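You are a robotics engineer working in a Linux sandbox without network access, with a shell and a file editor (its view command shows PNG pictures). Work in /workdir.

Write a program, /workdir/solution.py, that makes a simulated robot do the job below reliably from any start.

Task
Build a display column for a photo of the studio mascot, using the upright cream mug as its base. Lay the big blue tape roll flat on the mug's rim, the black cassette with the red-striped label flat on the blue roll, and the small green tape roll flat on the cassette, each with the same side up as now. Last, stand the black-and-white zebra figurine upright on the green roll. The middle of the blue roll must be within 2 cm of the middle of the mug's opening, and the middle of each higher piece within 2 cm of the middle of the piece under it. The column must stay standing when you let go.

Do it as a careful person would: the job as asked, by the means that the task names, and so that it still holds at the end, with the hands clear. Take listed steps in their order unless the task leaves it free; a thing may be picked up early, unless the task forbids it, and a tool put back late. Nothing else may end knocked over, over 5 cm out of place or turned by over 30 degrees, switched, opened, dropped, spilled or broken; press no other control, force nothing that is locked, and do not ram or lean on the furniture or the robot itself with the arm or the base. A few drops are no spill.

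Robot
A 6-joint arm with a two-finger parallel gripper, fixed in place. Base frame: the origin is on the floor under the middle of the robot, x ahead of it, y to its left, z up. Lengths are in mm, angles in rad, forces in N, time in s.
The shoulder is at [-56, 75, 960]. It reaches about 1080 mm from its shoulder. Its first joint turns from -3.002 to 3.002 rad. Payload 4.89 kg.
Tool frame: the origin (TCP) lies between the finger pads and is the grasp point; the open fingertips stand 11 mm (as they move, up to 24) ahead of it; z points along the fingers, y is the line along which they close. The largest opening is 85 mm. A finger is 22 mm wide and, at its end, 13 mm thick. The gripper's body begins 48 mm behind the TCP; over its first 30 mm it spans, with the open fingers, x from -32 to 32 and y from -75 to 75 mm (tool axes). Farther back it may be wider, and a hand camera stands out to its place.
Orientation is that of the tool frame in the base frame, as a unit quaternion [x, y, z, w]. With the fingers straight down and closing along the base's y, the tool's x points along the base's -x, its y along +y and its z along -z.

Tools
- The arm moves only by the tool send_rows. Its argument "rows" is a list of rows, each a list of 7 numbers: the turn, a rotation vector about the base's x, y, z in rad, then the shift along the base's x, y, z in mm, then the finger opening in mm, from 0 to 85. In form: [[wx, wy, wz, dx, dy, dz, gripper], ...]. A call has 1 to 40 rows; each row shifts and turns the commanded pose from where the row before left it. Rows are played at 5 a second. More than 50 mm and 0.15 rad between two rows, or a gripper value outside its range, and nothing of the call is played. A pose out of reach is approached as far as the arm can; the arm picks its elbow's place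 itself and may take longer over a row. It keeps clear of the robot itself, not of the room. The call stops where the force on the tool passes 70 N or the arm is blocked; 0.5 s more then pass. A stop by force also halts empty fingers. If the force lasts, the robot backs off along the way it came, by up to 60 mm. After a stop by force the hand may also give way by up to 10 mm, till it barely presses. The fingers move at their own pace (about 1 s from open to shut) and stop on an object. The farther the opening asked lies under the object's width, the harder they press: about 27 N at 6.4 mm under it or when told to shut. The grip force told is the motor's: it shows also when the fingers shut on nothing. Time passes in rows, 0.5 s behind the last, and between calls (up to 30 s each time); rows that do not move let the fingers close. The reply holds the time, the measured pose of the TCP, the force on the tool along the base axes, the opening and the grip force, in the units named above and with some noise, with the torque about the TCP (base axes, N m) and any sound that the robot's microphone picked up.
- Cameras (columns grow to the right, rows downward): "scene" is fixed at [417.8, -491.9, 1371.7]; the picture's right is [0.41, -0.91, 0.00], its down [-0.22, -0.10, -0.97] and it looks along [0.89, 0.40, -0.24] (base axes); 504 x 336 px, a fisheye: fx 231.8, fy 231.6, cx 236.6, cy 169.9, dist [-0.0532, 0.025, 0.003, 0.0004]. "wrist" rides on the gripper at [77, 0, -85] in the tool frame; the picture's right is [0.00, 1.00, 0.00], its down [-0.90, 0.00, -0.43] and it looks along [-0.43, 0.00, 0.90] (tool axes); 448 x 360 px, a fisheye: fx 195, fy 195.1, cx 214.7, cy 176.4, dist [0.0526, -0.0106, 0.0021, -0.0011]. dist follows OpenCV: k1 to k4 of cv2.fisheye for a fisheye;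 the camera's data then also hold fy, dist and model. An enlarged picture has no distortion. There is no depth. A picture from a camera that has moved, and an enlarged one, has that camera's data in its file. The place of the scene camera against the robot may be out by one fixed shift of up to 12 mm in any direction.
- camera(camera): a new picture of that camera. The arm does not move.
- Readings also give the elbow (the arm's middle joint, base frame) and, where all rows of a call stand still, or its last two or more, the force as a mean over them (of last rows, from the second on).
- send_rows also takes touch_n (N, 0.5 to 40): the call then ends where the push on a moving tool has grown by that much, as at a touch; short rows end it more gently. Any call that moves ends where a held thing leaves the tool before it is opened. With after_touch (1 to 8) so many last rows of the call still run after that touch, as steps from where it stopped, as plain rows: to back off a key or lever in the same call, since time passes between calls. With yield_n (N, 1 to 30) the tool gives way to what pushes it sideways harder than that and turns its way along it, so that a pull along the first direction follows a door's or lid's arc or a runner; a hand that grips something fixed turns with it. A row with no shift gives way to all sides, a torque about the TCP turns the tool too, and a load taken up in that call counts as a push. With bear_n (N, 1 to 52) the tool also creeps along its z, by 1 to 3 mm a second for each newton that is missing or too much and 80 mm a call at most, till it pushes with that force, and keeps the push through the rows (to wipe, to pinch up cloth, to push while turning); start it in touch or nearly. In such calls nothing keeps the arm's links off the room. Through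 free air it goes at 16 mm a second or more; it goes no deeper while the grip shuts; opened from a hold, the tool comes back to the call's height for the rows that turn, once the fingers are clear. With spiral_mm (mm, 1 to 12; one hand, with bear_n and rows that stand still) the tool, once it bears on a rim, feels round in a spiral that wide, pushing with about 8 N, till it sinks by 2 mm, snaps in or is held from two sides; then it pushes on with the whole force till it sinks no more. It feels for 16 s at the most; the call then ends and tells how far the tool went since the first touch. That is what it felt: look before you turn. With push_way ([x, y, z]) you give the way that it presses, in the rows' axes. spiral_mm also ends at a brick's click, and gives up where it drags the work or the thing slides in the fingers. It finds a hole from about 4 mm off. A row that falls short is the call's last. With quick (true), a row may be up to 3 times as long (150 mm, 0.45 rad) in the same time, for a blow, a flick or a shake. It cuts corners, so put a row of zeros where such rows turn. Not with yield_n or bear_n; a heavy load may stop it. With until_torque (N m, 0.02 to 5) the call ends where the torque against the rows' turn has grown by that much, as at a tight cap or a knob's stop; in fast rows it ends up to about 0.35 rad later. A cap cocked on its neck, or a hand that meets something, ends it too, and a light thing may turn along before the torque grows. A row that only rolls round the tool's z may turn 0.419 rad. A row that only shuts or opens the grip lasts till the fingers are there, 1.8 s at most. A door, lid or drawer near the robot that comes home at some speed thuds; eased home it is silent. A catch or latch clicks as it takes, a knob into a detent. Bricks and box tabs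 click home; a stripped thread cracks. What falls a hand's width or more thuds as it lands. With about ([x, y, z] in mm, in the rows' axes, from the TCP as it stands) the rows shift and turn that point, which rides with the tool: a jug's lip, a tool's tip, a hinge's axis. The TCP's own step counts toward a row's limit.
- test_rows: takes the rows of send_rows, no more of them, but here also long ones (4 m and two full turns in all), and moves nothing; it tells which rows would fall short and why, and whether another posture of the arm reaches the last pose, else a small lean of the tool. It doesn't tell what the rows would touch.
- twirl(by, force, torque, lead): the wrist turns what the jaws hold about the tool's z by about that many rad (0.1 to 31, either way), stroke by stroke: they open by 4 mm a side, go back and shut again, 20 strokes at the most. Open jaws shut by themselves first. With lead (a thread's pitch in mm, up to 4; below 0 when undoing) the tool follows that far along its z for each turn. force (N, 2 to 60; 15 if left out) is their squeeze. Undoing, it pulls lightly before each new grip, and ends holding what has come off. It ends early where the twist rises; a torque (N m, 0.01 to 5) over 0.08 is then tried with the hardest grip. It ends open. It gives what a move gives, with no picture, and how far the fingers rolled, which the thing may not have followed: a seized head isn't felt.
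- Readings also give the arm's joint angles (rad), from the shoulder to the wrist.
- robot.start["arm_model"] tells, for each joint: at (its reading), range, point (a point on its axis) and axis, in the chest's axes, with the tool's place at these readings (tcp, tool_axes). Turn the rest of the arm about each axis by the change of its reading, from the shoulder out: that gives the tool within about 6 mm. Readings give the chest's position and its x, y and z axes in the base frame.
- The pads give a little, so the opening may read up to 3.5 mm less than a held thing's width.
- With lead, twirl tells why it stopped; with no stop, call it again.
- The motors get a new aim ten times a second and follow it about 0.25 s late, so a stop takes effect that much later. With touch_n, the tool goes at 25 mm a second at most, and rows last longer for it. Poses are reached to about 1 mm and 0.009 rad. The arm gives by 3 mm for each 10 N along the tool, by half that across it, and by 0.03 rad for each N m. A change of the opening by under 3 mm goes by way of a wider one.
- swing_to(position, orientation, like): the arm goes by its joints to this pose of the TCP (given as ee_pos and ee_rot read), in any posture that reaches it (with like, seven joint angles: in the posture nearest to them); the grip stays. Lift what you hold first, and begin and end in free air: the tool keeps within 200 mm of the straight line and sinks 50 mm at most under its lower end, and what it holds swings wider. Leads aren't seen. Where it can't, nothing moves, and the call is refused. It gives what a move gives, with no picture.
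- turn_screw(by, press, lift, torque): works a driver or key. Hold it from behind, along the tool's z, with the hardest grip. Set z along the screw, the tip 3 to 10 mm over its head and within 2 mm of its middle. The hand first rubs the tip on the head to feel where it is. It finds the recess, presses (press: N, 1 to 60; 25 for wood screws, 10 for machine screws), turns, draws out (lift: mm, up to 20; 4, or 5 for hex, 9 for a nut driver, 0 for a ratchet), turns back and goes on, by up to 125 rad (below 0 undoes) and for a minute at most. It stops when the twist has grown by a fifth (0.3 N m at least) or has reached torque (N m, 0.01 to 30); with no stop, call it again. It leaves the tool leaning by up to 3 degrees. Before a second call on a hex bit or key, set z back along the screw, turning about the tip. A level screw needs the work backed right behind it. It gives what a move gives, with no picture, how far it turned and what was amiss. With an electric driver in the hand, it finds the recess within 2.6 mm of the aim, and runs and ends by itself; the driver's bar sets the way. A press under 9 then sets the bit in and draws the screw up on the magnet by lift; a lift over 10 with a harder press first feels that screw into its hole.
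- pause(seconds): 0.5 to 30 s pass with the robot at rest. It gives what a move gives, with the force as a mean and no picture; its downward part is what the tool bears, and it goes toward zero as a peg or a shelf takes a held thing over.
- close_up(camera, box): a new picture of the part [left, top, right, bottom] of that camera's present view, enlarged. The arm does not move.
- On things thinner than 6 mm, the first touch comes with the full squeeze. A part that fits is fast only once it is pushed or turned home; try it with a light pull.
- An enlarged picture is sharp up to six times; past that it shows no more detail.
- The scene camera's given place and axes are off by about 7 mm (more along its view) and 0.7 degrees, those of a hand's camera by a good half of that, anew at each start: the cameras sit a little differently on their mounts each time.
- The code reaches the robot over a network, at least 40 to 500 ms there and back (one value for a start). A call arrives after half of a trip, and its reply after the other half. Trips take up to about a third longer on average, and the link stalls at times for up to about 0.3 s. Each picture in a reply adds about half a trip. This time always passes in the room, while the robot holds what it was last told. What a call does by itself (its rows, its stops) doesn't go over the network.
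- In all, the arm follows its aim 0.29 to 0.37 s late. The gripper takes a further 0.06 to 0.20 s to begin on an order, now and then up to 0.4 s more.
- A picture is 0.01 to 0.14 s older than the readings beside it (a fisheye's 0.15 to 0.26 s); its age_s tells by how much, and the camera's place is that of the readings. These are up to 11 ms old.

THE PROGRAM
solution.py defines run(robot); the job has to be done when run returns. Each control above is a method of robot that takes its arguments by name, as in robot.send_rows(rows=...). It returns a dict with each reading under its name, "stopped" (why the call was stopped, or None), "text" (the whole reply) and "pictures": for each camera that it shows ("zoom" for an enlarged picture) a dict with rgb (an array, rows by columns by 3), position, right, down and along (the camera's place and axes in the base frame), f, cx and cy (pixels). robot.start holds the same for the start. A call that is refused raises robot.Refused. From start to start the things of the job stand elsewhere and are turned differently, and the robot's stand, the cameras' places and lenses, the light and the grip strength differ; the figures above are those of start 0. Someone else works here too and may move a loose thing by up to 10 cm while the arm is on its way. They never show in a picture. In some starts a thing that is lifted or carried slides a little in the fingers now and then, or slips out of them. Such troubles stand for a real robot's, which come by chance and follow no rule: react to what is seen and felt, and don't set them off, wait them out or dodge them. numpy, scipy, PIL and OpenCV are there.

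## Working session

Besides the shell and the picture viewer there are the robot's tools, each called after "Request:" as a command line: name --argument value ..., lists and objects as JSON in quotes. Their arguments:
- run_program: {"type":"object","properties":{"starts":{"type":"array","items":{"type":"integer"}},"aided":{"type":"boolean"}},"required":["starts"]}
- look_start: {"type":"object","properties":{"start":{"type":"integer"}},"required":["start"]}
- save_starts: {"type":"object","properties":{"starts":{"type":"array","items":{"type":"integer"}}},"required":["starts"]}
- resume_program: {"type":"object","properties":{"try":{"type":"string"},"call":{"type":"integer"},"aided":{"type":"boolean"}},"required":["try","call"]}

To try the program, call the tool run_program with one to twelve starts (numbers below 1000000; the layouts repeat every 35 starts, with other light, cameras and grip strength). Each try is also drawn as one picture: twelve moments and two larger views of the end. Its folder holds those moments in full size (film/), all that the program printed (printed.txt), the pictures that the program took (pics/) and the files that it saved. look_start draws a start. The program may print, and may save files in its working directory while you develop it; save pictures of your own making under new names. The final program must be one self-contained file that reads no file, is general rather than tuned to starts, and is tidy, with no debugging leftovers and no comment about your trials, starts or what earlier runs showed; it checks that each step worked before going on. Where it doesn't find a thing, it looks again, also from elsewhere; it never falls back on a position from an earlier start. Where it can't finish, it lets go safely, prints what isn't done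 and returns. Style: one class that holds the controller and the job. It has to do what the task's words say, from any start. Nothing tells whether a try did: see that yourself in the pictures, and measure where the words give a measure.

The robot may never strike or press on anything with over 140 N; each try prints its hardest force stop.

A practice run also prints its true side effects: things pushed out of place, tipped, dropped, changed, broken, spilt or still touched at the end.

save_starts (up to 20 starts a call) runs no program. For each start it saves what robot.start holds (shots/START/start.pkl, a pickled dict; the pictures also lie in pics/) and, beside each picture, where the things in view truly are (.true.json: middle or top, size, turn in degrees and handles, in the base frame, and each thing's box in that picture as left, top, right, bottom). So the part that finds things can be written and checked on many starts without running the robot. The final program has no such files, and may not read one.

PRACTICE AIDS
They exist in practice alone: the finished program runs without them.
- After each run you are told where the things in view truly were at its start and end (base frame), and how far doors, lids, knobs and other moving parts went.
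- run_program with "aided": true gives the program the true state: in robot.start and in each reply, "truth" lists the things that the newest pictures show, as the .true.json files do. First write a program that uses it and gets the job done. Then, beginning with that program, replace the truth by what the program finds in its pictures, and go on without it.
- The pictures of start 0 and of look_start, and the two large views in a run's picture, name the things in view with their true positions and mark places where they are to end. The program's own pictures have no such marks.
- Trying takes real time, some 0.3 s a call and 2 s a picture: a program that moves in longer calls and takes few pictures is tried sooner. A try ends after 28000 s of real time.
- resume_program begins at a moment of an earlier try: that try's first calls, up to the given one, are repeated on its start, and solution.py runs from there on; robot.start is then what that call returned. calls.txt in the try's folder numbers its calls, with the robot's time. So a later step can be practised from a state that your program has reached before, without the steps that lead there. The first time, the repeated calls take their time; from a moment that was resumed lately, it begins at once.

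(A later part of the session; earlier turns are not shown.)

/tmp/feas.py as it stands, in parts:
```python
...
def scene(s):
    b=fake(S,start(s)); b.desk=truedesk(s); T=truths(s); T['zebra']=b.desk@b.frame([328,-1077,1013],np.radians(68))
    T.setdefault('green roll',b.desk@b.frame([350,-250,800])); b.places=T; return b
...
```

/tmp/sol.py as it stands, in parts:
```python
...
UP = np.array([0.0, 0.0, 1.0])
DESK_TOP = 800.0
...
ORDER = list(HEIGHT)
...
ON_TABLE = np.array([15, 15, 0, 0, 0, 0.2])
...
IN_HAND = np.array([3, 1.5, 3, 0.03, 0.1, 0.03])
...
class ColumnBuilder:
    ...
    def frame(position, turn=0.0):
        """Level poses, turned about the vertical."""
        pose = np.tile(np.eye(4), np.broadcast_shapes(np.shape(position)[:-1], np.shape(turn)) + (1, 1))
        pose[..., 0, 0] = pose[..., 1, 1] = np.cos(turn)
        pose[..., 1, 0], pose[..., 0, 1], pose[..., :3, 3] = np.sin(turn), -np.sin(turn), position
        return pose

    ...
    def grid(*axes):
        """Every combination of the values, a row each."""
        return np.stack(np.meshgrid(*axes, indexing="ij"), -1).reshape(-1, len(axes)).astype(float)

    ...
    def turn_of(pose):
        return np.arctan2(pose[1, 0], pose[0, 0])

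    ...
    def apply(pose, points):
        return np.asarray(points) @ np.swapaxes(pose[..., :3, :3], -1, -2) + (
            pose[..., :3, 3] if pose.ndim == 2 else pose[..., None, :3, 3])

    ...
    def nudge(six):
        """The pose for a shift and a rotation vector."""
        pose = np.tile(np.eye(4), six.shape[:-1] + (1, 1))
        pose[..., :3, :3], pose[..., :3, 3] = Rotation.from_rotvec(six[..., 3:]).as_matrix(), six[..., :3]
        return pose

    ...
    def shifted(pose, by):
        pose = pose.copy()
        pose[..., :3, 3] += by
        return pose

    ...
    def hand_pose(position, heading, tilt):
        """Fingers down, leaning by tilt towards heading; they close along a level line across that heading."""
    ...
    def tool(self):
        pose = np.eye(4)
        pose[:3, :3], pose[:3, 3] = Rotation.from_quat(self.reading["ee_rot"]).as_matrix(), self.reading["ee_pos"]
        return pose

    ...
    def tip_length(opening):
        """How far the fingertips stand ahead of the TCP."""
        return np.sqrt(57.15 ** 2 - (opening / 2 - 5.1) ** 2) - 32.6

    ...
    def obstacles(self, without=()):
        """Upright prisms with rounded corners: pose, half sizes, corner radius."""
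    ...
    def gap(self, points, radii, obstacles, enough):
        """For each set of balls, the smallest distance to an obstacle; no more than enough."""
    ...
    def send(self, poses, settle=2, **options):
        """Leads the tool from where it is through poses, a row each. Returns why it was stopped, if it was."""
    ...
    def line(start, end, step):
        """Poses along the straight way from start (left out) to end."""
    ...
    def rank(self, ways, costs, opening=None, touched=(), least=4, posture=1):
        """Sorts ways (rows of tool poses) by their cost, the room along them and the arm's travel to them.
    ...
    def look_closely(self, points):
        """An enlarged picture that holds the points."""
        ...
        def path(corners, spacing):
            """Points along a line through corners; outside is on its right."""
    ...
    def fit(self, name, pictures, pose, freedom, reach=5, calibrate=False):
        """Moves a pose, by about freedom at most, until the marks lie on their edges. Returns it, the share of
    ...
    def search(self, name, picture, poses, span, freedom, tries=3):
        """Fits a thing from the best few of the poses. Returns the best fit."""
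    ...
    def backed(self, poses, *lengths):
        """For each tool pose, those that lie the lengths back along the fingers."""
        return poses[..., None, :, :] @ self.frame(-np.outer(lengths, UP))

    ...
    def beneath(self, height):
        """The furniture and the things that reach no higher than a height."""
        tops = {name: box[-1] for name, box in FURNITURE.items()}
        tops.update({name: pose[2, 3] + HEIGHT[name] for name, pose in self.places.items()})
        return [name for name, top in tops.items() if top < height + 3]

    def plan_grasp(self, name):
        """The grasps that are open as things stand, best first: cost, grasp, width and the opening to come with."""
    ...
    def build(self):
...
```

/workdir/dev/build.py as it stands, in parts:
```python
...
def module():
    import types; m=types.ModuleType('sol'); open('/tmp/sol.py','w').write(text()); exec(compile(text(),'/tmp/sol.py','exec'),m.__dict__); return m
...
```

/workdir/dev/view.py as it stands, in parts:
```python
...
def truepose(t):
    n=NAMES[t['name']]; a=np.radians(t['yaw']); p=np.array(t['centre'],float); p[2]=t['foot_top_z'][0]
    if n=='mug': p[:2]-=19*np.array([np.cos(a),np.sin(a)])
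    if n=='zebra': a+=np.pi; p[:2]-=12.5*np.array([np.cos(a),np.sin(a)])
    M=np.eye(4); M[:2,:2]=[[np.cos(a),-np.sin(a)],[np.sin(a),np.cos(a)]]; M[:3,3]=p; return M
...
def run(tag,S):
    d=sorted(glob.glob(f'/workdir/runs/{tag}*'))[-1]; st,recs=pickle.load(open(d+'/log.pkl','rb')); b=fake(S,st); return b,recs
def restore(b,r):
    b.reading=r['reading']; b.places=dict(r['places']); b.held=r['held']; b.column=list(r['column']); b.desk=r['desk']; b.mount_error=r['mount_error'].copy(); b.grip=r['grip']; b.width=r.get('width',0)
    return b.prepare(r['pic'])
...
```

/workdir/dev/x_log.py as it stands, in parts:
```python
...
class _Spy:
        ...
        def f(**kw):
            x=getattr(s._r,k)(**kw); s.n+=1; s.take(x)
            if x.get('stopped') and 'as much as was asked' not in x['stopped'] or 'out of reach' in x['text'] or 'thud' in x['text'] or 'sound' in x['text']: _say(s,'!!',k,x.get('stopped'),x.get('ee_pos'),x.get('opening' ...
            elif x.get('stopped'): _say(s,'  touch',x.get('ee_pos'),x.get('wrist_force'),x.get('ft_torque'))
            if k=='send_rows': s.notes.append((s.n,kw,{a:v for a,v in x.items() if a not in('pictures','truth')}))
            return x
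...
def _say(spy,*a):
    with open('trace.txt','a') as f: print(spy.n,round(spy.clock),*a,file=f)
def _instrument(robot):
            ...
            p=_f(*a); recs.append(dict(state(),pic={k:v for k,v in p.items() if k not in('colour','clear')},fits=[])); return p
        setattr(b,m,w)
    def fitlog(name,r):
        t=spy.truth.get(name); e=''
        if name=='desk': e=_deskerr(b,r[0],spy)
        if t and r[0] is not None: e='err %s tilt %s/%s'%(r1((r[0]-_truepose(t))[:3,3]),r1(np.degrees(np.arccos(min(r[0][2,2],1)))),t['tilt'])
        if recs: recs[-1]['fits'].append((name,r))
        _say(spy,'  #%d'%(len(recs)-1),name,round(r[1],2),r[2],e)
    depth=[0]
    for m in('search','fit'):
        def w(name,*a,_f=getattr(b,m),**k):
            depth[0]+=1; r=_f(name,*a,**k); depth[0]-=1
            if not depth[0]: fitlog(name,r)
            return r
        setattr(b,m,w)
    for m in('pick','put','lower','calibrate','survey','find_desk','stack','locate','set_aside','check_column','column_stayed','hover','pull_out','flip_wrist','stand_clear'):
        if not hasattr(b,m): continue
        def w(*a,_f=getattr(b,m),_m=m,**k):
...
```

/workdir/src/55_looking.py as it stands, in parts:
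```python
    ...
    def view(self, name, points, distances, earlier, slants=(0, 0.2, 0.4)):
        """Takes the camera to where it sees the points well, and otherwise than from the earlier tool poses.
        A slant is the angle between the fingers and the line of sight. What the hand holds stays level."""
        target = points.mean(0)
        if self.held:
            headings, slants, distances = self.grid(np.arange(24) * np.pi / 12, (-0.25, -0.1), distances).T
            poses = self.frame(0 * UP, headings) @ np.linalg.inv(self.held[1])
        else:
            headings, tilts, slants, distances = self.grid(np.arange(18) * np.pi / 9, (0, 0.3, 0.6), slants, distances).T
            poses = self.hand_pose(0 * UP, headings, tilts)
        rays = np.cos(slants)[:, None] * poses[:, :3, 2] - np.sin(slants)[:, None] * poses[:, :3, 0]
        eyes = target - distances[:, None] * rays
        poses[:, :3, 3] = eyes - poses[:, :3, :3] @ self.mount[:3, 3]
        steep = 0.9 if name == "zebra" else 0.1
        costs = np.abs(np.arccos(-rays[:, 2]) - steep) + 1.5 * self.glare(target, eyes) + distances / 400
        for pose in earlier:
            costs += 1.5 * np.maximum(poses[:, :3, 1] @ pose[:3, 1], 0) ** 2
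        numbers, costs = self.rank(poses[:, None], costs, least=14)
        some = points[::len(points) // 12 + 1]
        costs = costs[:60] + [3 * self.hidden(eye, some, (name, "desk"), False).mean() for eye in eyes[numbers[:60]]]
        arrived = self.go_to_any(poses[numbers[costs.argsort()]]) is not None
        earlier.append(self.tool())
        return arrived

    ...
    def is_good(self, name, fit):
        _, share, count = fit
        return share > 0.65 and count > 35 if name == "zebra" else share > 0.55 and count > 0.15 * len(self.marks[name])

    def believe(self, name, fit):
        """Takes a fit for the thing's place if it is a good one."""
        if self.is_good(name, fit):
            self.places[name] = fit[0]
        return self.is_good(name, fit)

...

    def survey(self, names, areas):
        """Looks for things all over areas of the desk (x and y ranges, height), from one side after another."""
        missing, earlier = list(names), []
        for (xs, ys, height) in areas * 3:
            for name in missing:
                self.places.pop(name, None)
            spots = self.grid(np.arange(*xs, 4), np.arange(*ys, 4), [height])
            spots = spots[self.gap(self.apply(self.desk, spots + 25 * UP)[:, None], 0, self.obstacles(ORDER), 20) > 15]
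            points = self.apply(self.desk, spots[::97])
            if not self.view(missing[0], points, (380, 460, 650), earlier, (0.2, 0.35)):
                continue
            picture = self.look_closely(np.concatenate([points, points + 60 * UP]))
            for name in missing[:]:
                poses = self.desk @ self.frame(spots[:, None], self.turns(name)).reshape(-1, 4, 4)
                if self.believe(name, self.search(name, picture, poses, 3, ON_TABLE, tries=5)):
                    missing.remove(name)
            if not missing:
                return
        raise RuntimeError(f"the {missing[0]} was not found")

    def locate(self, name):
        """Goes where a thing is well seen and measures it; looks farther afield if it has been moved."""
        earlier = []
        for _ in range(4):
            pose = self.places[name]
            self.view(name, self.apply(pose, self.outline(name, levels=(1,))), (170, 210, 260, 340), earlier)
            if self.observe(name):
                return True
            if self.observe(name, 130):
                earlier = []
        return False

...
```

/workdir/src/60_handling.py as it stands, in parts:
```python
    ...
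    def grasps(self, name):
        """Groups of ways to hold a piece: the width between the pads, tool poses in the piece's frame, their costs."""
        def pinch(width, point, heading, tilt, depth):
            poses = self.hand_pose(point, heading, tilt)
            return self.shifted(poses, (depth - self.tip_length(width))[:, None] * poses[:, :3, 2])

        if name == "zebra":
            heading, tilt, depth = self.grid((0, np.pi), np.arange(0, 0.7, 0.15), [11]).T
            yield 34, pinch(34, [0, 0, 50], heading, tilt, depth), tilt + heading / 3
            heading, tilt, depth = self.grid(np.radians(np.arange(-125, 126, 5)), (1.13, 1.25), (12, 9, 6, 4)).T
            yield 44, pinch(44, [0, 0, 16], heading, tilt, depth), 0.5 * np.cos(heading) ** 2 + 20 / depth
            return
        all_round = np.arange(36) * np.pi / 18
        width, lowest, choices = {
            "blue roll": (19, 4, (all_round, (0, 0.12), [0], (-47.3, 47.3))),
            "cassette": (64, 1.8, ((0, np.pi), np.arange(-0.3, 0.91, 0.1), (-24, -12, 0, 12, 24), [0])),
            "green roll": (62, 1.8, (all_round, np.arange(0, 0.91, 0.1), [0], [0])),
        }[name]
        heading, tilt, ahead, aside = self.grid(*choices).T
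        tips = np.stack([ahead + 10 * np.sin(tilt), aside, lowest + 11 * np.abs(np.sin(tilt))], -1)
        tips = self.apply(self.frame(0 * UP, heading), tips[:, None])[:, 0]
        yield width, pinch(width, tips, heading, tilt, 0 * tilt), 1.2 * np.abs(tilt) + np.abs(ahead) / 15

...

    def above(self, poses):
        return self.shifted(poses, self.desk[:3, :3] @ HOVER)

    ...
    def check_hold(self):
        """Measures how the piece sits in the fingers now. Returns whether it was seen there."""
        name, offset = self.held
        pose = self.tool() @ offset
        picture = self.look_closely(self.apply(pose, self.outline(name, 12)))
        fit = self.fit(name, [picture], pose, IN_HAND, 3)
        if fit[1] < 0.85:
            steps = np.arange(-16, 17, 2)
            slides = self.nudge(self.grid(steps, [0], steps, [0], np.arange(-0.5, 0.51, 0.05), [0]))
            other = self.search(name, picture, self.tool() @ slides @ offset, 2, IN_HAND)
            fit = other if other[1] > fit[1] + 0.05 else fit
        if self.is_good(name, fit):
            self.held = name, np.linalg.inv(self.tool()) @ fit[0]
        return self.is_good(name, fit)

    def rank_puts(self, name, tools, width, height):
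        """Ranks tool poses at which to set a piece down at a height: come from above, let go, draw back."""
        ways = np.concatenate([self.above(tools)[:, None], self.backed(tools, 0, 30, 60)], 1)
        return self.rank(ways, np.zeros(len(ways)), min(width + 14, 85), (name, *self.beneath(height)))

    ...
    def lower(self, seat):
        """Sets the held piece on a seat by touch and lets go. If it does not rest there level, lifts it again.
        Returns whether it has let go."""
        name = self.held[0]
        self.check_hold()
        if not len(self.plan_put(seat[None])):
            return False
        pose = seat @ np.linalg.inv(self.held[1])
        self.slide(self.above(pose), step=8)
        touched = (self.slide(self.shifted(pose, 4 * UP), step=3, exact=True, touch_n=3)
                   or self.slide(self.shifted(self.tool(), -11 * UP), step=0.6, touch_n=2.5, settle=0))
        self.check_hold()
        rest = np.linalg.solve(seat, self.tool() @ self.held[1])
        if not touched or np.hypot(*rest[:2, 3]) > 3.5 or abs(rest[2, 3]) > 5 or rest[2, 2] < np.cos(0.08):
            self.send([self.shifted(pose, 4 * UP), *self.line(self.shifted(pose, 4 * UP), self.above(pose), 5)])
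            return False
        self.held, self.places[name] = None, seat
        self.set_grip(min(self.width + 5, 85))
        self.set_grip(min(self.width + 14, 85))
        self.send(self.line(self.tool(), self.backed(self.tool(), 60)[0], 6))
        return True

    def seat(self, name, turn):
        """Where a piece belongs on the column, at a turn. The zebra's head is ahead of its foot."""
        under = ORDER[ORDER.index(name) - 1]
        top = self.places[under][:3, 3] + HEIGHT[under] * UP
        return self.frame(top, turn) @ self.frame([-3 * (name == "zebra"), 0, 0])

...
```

View /tmp/o.png

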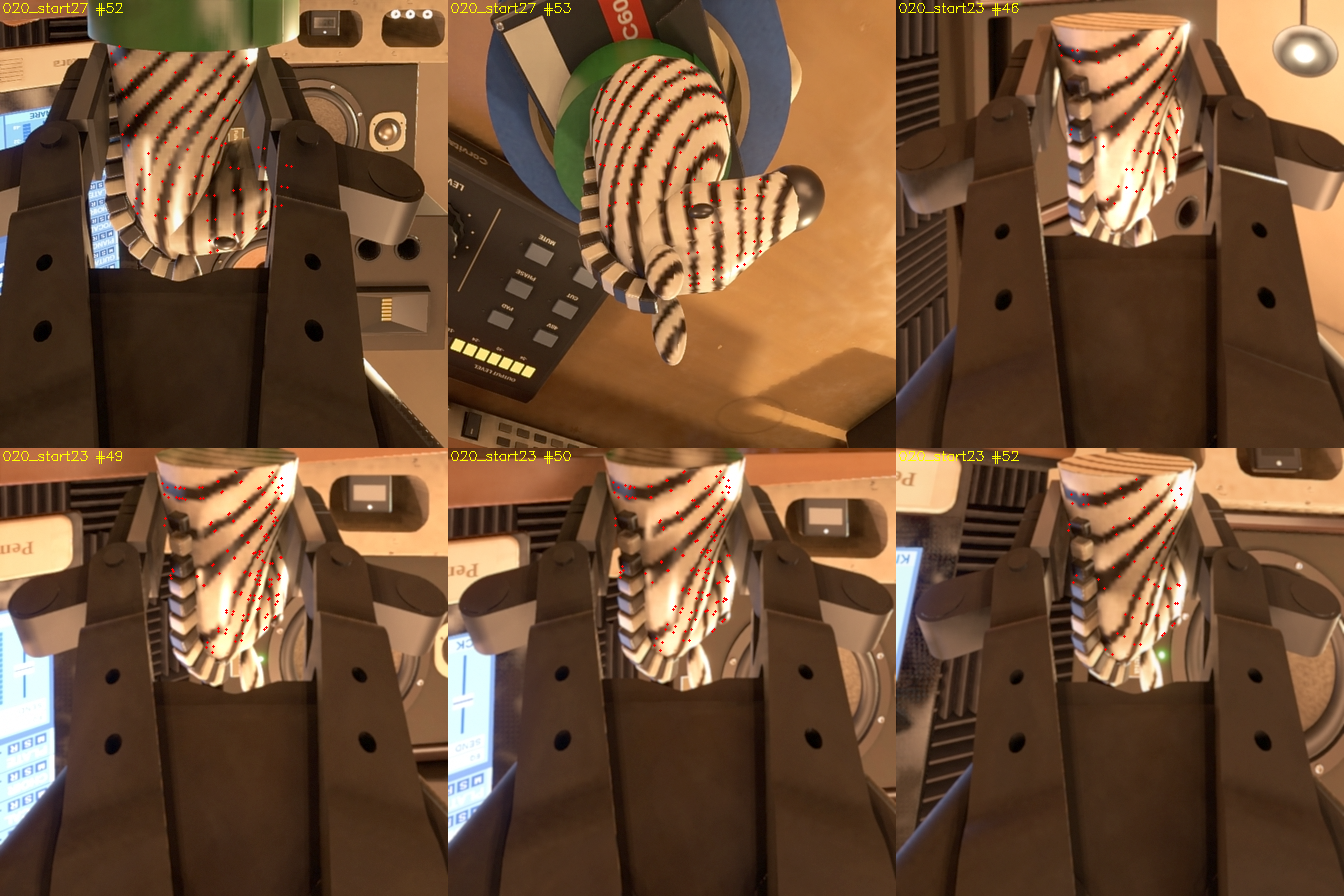

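```bash
cd /workdir; cat > dev/slides.py <<'E'
import sys; sys.path.insert(0,'/workdir/dev')
from view import *; import build
S=build.module(); np.set_printoptions(suppress=True,precision=1)
for tag in sys.argv[1:]:
  for d in sorted(glob.glob(f'/workdir/runs/{tag}*')):
    b,recs=run(d.split('/')[-1],S); last=None
    for k,r in enumerate(recs):
        if not r['held']: last=None; continue
        n=r['held'][0]
        if not any(f[0]==n for f in r['fits']) or n not in r['truth']: continue
        b.reading=r['reading']; T=b.tool(); t=r['truth'][n]; p=np.linalg.solve(T,[*t['centre'],1])[:3]
        if last is not None and np.linalg.norm(p-last[0])>2.5: print(d.split('/')[-1],k,n,'tool',p-last[0],'world',T[:3,:3]@(p-last[0]),'tilt',t['tilt'],'open',last[1],r['reading']['opening'])
        last=p,r['reading']['opening']
E
python3 dev/slides.py 015 020; python3 dev/show.py 020_start19:1,2,3 020_start5:10,11,12; grep -n -B3 -A3 "NOT" runs/020_start5/trace.txt | cut -c1-120
```

```text
015_start11 36 cassette tool [-0.1 -0.   3.9] world [-0.1 -0.1 -3.9] tilt 1 open 64.0 64.0
020_start23 49 zebra tool [6.3 1.8 1.1] world [-2.3  1.  -6.2] tilt 4 open 44.6 41.8
020_start23 54 zebra tool [3.8 0.1 1.2] world [-1.4 -0.7 -3.6] tilt 23 open 41.8 40.4
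020_start23 57 zebra tool [-0.1 -0.3 -2.7] world [-1.8 -1.1  1.7] tilt 15 open 40.4 40.4
020_start23 67 zebra tool [ 1.1 -0.5  3.7] world [ 2.3  0.2 -3.1] tilt 25 open 40.0 39.3
020_start27 49 zebra tool [2.6 0.2 1.4] world [-0.1  0.3 -2.9] tilt 1 open 44.5 43.5
020_start27 62 zebra tool [-0.4  0.2  3.5] world [-0.3  0.3 -3.5] tilt 0 open 34.3 33.1
020_start4 48 zebra tool [4.7 0.  3.1] world [ 0.1 -0.8 -5.6] tilt 6 open 43.7 41.4
32-29 77 hover
33-30 97 column_stayed
34-31 97   #12 mug 0.44 4 err [-0.2, -0.2, 0.0] tilt 0.0/0
35:31 97  NOT stayed
36-31 97 check_column
37-31 97 locate mug
38-33 103   #13 mug 0.98 55 err [-0.5, 1.3, 0.0] tilt 0.0/0
--
40-34 103 hover
41-35 110 column_stayed
42-36 110   #15 mug 0.33 3 err [-0.9, 0.4, 0.0] tilt 0.0/0
43:36 110  NOT stayed
44-36 110 lower
45-37 110   #16 blue roll 0.96 55 err [0.3, 0.6, 1.2] tilt 0.5/1
46-41 120   touch [800.9, -158.8, 923.9] [-0.1, -0.5, -1.2] [-0.02, 0.07, -0.01]
--
97-106 277   #38 green roll 1.0 55 err [0.2, -0.2, 0.1] tilt 0.4/0
98-108 282   touch [845.8, -148.7, 958.3] [-0.4, 0.8, -0.4] [-0.02, 0.02, -0.04]
99-109 282   #39 green roll 1.0 55 err [-0.2, 0.3, 0.3] tilt 0.4/1
100:110 285  NOT OK [0.2, 1.5, 0.1] 62.2
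101-110 285 check_column
102-110 285 locate cassette
103-112 289   #40 cassette 0.8 44 err [-0.5, 3.1, 0.0] tilt 0.0/0
```

View /tmp/o.png

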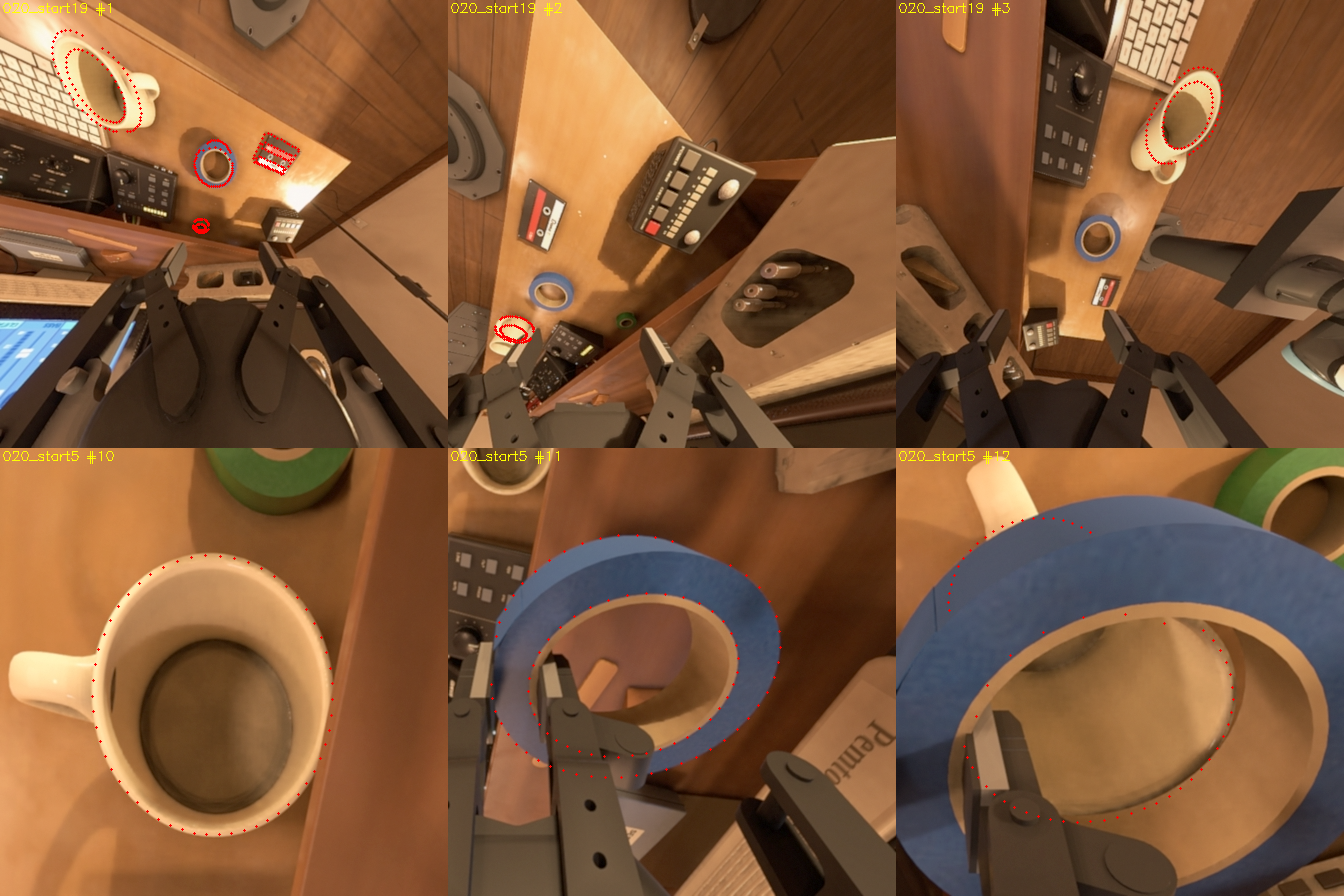

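```bash
cd /workdir; cat > /tmp/t.py <<'E'
import sys; sys.path.insert(0,'/workdir/dev')
from view import *; import build
S=build.module(); np.set_printoptions(suppress=True,precision=1)
for tag,k0,ks in (('020_start23',46,(49,50,52,54)),('020_start4',None,(48,49,50,51)),('020_start27',None,(49,51,52))):
    b,recs=run(tag,S)
    for k in ks:
        r=recs[k]
        if not r['held'] or not any(f[0]=='zebra' for f in r['fits']): continue
        p=restore(b,r); off=recs[49]['held'][1] if k0 else recs[ks[0]]['held'][1]
        b.held='zebra',off; pose=b.tool()@off; t=r['truth']['zebra']; out=[]
        for d in (0,3,6,9,12):
            f=b.fit('zebra',[p],b.shifted(pose,-d*S.UP),S.IN_HAND,3)
            rel=np.linalg.solve(pose,f[0]); out.append(f"{f[1]:.2f}/{f[2]} dz{rel[2,3]:.0f} r{np.degrees(np.arccos(rel[2,2])):.0f} t{np.degrees(np.arccos(f[0][2,2])):.0f} e{(f[0]-truepose(t))[:3,3].round()}")
        print(tag,k,'tilt',t['tilt'],*out,sep='\n   ')
E
python3 /tmp/t.py
```

```text
020_start23
   49
   tilt
   4
   0.81/46 dz-2 r4 t3 e[2. 0. 7.]
   0.79/46 dz-3 r3 t3 e[ 2. -0.  6.]
   0.78/43 dz-6 r5 t5 e[-1. -1.  3.]
   0.36/20 dz-8 r12 t11 e[6. 1. 1.]
   0.38/24 dz-13 r2 t2 e[ 2. -1. -5.]
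020_start23
   50
   tilt
   7
   0.78/47 dz-2 r4 t0 e[ 2. -1.  9.]
   0.78/47 dz-2 r3 t0 e[ 2. -1.  9.]
   0.76/42 dz-6 r5 t9 e[-3. -3.  6.]
   0.52/27 dz-8 r13 t9 e[ 4. -0.  3.]
   0.41/26 dz-13 r3 t6 e[-1. -3. -2.]
020_start23
   52
   tilt
   21
   0.83/48 dz-2 r4 t13 e[-7. -6. 20.]
   0.77/47 dz-2 r3 t13 e[-7. -5. 19.]
   0.80/44 dz-6 r5 t22 e[-11.  -7.  17.]
   0.35/21 dz-7 r9 t9 e[-5. -4. 14.]
   0.46/30 dz-14 r2 t16 e[-9. -6.  8.]
020_start23
   54
   tilt
   23
   0.41/21 dz0 r5 t21 e[-9. -6. 27.]
   0.77/48 dz-4 r3 t14 e[-5. -4. 21.]
   0.76/45 dz-6 r2 t18 e[-8. -5. 20.]
   0.81/44 dz-8 r7 t23 e[-11.  -7.  19.]
   0.47/27 dz-12 r8 t9 e[-5. -5. 13.]
020_start4
   48
   tilt
   6
   0.97/68 dz-6 r5 t5 e[1. 2. 3.]
   0.96/68 dz-6 r5 t5 e[1. 3. 3.]
   0.99/69 dz-6 r6 t6 e[1. 3. 2.]
   0.39/28 dz-5 r8 t8 e[-0. -3.  4.]
   0.42/31 dz-6 r9 t9 e[-0. -4.  3.]
020_start4
   51
   tilt
   1
   0.94/66 dz-5 r4 t1 e[ 1. -2.  2.]
   0.97/70 dz-6 r5 t1 e[ 1. -1.  1.]
   0.96/69 dz-6 r6 t1 e[ 1. -0.  1.]
   0.44/31 dz-5 r3 t3 e[-0. -1.  2.]
   0.37/31 dz-10 r5 t9 e[-1. -5. -3.]
020_start27
   49
   tilt
   1
   0.96/72 dz-3 r2 t2 e[-1. -1.  0.]
   0.96/72 dz-3 r2 t2 e[-1. -1. -0.]
   0.95/73 dz-3 r3 t3 e[-2. -1. -0.]
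   0.44/39 dz-11 r1 t1 e[-2. -3. -8.]
   0.53/43 dz-12 r2 t2 e[-4. -5. -9.]
020_start27
   51
   tilt
   1
   0.96/71 dz-3 r2 t0 e[ 0.  1. -0.]
   0.97/73 dz-3 r3 t1 e[-0.  0. -0.]
   0.97/73 dz-3 r3 t1 e[-0. -1. -1.]
   0.49/43 dz-10 r2 t3 e[-0. -1. -8.]
   0.52/43 dz-13 r2 t2 e[ -2.  -4. -10.]
020_start27
   52
   tilt
   2
   0.95/71 dz-3 r3 t0 e[-1.  1.  0.]
   0.96/72 dz-3 r4 t1 e[-1.  0. -0.]
   0.39/27 dz-3 r8 t11 e[ 3.  4. -1.]
   0.49/33 dz-11 r1 t4 e[-1. -2. -8.]
   0.43/33 dz-11 r2 t4 e[-1. -2. -8.]
```

```bash
cd /workdir; cat > /tmp/t.py <<'E'
import sys; sys.path.insert(0,'/tmp')
from feas import *
R=[]
for s in range(35):
    b=scene(s); z=b.places['zebra']; d=np.linalg.norm(z[:3,3]+[0,0,16]-b.base)
    if d<880: R.append((d,s,'near')); continue
    rad=np.degrees(np.arctan2(*(z[:3,3]-b.base)[1::-1])-b.turn_of(z)); rad=(rad+180)%360-180; out=[f'radial {rad:.0f}']
    for tilt,depth in ((1.13,12),(1.25,12),(1.13,6),(1.25,4)):
        h=np.radians(np.arange(-180,180,5)); poses=b.hand_pose([0,0,16],h,tilt); poses=b.shifted(poses,(depth-b.tip_length(44))*poses[:,:3,2])
        ways=b.backed(z@poses,65,32,0); ways=np.concatenate([ways,b.shifted(ways[:,::2],12*S.UP)],1)
        n,c=b.rank(ways,0*h,68,('zebra',*b.beneath(1013))); a=np.degrees(h[n])
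        out.append(f'{a.min():.0f}..{a.max():.0f}' if len(n) else '-')
    top=[p for p in b.plan_grasp('zebra') if p[2]==34]
    R.append((d,s,*out,'top' if top else ''))
for r in sorted(R): print(round(r[0]),*r[1:],sep='  ')
E
python3 /tmp/t.py | grep -v near
```

```text
884  9  radial -90  -145..-15  -125..-15  -145..-15  -125..-15  
884  34  radial -101  -145..-25  -125..-25  -145..-25  -125..-25  
886  15  radial -109  -145..-35  -125..-60  -145..-35  -125..-60  
926  30  radial -96  -145..-25  -125..-45  -145..-25  -130..-45  
927  4  radial -110  -145..-40  -125..-60  -145..-40  -125..-60  
927  33  radial -110  -145..-40  -125..-60  -145..-40  -125..-60  
1059  25  radial -102  -130..-70  -125..-70  -130..-65  -130..-65  
1059  17  radial -102  -130..-70  -125..-70  -130..-65  -130..-65  
1083  27  radial -107  -120..-90  -125..-90  -125..-85  -125..-85  
1097  19  radial -110  -  -110..-105  -115..-105  -120..-95  
1105  21  radial -121  -  -  -  -  
1143  8  radial -107  -  -  -  -  
1176  2  radial -120  -  -  -  -  
1269  1  radial -126  -  -  -  -  
1270  13  radial -126  -  -  -  -  
1290  6  radial -120  -  -  -  -  
1309  29  radial -132  -  -  -  -  
1370  22  radial -123  -  -  -  -  
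```

```bash
cd /workdir; sed -n '/stack green/,/stack zebra/p' runs/020_start5/trace.txt | cut -c1-120 | sed -n '14,44p'; python3 dev/show.py 020_start5:35,37,39,40,42,44
```

```text
100 267 check_column
100 267 locate cassette
102 272   #35 cassette 0.79 42 err [0.4, 0.6, 0.0] tilt 0.0/0
103 272   #36 green roll 1.0 55 err [-0.1, 0.2, -0.1] tilt 0.1/0
103 272 hover
104 277 column_stayed
105 277   #37 cassette 0.64 18 err [-0.4, 2.0, 0.0] tilt 0.0/0
105 277 lower
106 277   #38 green roll 1.0 55 err [0.2, -0.2, 0.1] tilt 0.4/0
108 282   touch [845.8, -148.7, 958.3] [-0.4, 0.8, -0.4] [-0.02, 0.02, -0.04]
109 282   #39 green roll 1.0 55 err [-0.2, 0.3, 0.3] tilt 0.4/1
110 285  NOT OK [0.2, 1.5, 0.1] 62.2
110 285 check_column
110 285 locate cassette
112 289   #40 cassette 0.8 44 err [-0.5, 3.1, 0.0] tilt 0.0/0
113 289   #41 green roll 1.0 55 err [0.5, -0.2, -0.3] tilt 0.3/0
113 289 hover
114 293 column_stayed
115 293   #42 cassette 0.63 17 err [-0.4, 2.1, 0.0] tilt 0.0/0
115 293 lower
116 293   #43 green roll 1.0 55 err [0.7, 0.0, 0.5] tilt 0.4/0
119 302   touch [844.4, -144.5, 952.1] [0.3, 0.1, 0.7] [-0.02, -0.01, -0.01]
120 302   #44 green roll 1.0 55 err [0.8, -0.3, -0.2] tilt 0.5/0
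123 310  ok [0.2, -0.1, -0.4] 76.2
123 310 locate green roll
125 312   #45 green roll 1.0 64 err [0.7, -0.0, 0.0] tilt 0.0/0
125 312 stack zebra
```

View /tmp/o.png

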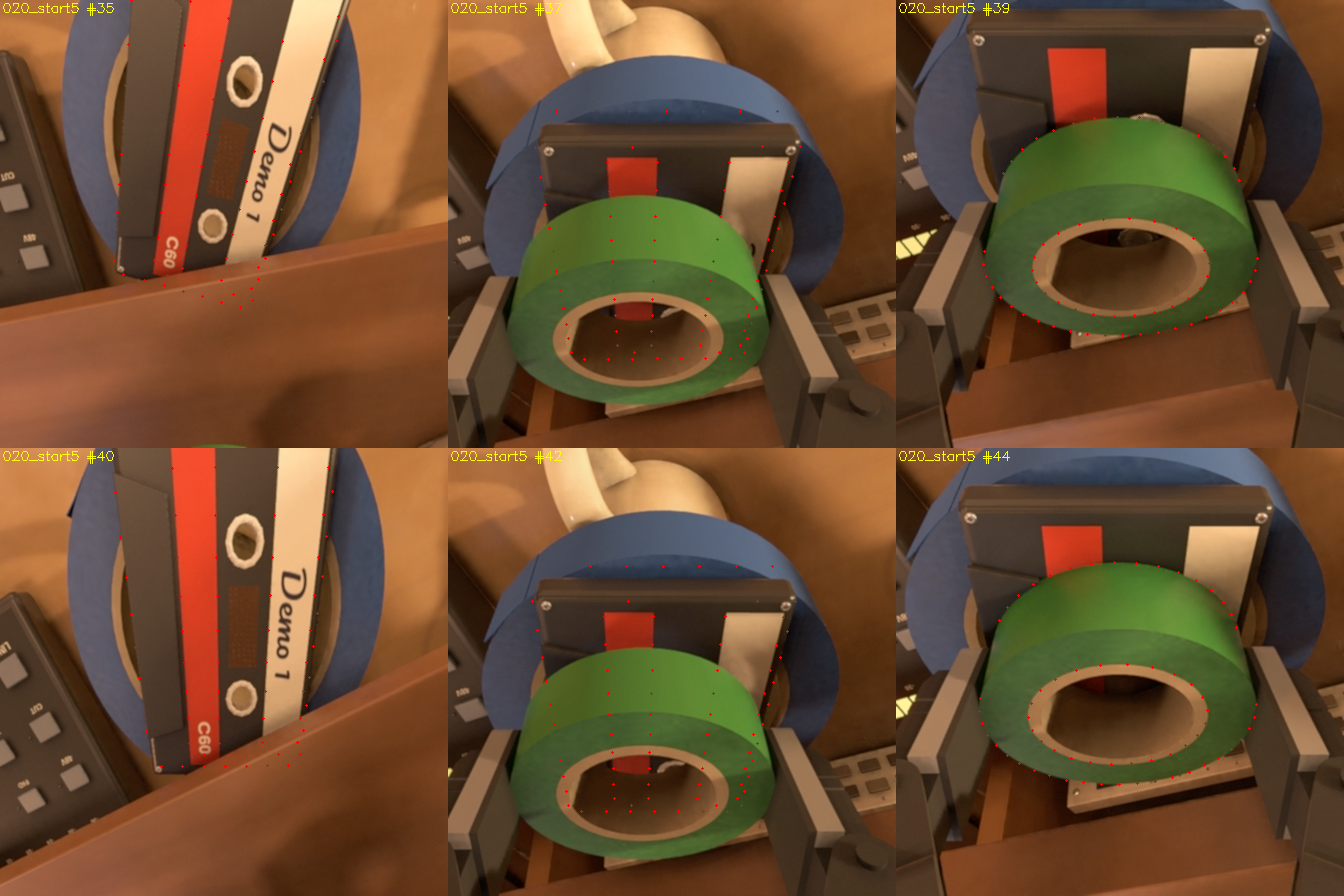

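```bash
cd /workdir; python3 - <<'E'
s=open('src/55_looking.py').read()
old=s[s.index("    def survey"):s.index("    def locate")]
new='''    def scan(self, names, spots):
        """Looks for things at all the spots from where the hand is, a patch at a time. Returns each one's best fit."""
        fits = {name: [] for name in names}
        patches = np.unique((spots - spots.min(0)) // 240, axis=0, return_inverse=True)[1].ravel()
        for patch in range(patches.max() + 1):
            some = spots[patches == patch]
            corners = self.apply(self.desk, self.grid(*zip(some.min(0) - [45, 45, 0], some.max(0) + [45, 45, 90])))
            picture = self.look_closely(corners)
            for name in names:
                poses = self.desk @ self.frame(some[:, None], self.turns(name)).reshape(-1, 4, 4)
                fits[name].append(self.search(name, picture, poses, 3, ON_TABLE, tries=2))
        return {name: max(fits[name], key=lambda fit: (self.is_good(name, fit), fit[1])) for name in names}

    def survey(self, names, areas):
        """Looks for things all over areas of the desk (x and y ranges, height), from one side after another."""
        missing, earlier = list(names), []
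        for name in missing:
            self.places.pop(name, None)
        for (xs, ys, height) in areas * 3:
            spots = self.grid(np.arange(*xs, 4), np.arange(*ys, 4), [height])
            spots = spots[self.gap(self.apply(self.desk, spots + 25 * UP)[:, None], 0, self.obstacles(ORDER), 20) > 15]
            if not self.view(missing[0], self.apply(self.desk, spots[::97]), (380, 460, 650), earlier, (0.2, 0.35)):
                continue
            for name, fit in sorted(self.scan(missing, spots).items(), key=lambda item: -item[1][1]):
                taken = any(np.linalg.norm((fit[0] - other)[:3, 3]) < 45 for other in self.places.values())
                if (fit[1] > 0.8 or not taken) and self.believe(name, fit):
                    missing.remove(name)
            if not missing:
                return
        raise RuntimeError(f"the {missing[0]} was not found")

'''
s=s.replace(old,new)
s=s.replace("headings, slants, distances = self.grid(np.arange(24) * np.pi / 12, (-0.25, -0.1), distances).T","headings, slants, distances = self.grid(np.arange(24) * np.pi / 12, [-0.1], np.add(distances, 40)).T")
open('src/55_looking.py','w').write(s)

s=open('src/60_handling.py').read()
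s=s.replace('''            yield 44, pinch(44, [0, 0, 16], heading, tilt, depth), 0.5 * np.cos(heading) ** 2 + 20 / depth
''','''            neck = np.outer(1.5 + depth * np.cos(tilt) + 11 * np.sin(tilt), UP)
            under_nose = np.maximum(np.abs(heading) - 1.2, 0) * (1 + 2 * np.cos(tilt))
            yield 44, pinch(44, neck, heading, tilt, depth), np.abs(np.abs(heading) - 1.2) + under_nose + 20 / depth
''')
s=s.replace('''    def above(self, poses):''','''    def withdrawn(self, poses, *lengths):
        """Like backed, but a flat hand draws back almost level, so that it does not lift what overhangs the fingers."""
        back = -poses[..., None, :3, 2].copy()
        back[..., 2] *= np.where(back[..., 2] < 0.55, 0.25, 1)
        return self.shifted(self.backed(poses, *np.zeros(len(lengths))), np.reshape(lengths, (-1, 1)) * back)

    def above(self, poses):''')
s=s.replace("self.above(tools)[:, None], self.backed(tools, 0, 30, 60)]","self.above(tools)[:, None], self.withdrawn(tools, 0, 30, 60)]")
s=s.replace("self.send(self.line(self.tool(), self.backed(self.tool(), 60)[0], 6))","self.send(self.line(self.tool(), self.withdrawn(self.tool(), 60)[0], 6))")
old=s[s.index("        if fit[1] < 0.85:"):s.index("        if self.is_good(name, fit):\n            self.held")]
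new='''        if fit[1] < 0.88:
            steps, turns = np.arange(-12, 13, 1.5), np.linspace(-0.5, 0.5, 21) / (4 if name == "zebra" else 1)
            slides = self.nudge(self.grid(steps, [0], steps, [0], turns, [0]))
            slides = slides[self.apply(self.tool() @ slides, [0 * UP])[:, 0, 2] < self.tool()[2, 3] + 3]
            other = self.search(name, picture, self.tool() @ slides @ offset, 2, IN_HAND)
            fit = other if other[1] > fit[1] + 0.05 else fit
'''
s=s.replace(old,new)
s=s.replace("np.hypot(*rest[:2, 3]) > 3.5 or abs(rest[2, 3]) > 5 or rest[2, 2] < np.cos(0.08):","np.hypot(*rest[:2, 3]) > 3.5 * leeway or abs(rest[2, 3]) > 5 * leeway or rest[2, 2] < np.cos(0.08 * leeway):")
s=s.replace("        rest = np.linalg.solve(seat, self.tool() @ self.held[1])\n","        rest = np.linalg.solve(seat, self.tool() @ self.held[1])\n        leeway = 3 if seat[2, 3] < DESK_TOP + 1 else 1.7 if name == \"zebra\" else 1\n")
open('src/60_handling.py','w').write(s)
s=open('dev/x_log.py').read()
s=s.replace("        _say(spy,'  #%d'%(len(recs)-1),name,round(r[1],2),r[2],e)","        if r[1]>0.5 or not quiet[0]: _say(spy,'  #%d'%(len(recs)-1),name,round(r[1],2),r[2],e)")
s=s.replace("    depth=[0]\n","    depth=[0]; quiet=[0]\n    def scan(*a,_f=b.scan):\n        quiet[0]=1; r=_f(*a); quiet[0]=0; return r\n    b.scan=scan\n")
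open('dev/x_log.py','w').write(s)
E
cd dev; python3 build.py x_log.py; python3 /tmp/feas.py 19 21 27
```

```text
19 | blue c1.9 t0 put34 | cass c2.0 t0 put35 | t64 xz0.3 | PULL p-1 room10 to [ 204. -279.] route 2 | gree c2.0 t0 put35 | zebr c8.2 t65 put27 d7 | 20.7
21 | blue c1.9 t0 put35 | cass c2.3 t0 put34 | t64 xz0.3 | PULL p-1 room10 to [ 205. -277.] route 2 | gree c2.0 t0 put34 | zebr c12.0 t72 put16 d5 | 19.9
27 | blue c1.9 t0 put34 | cass c2.1 t0 put34 | t64 xz0.3 | PULL p-1 room9 to [ 205. -280.] route 3 | gree c2.0 t0 put34 | zebr c6.3 t65 put29 d12 | 18.9
```

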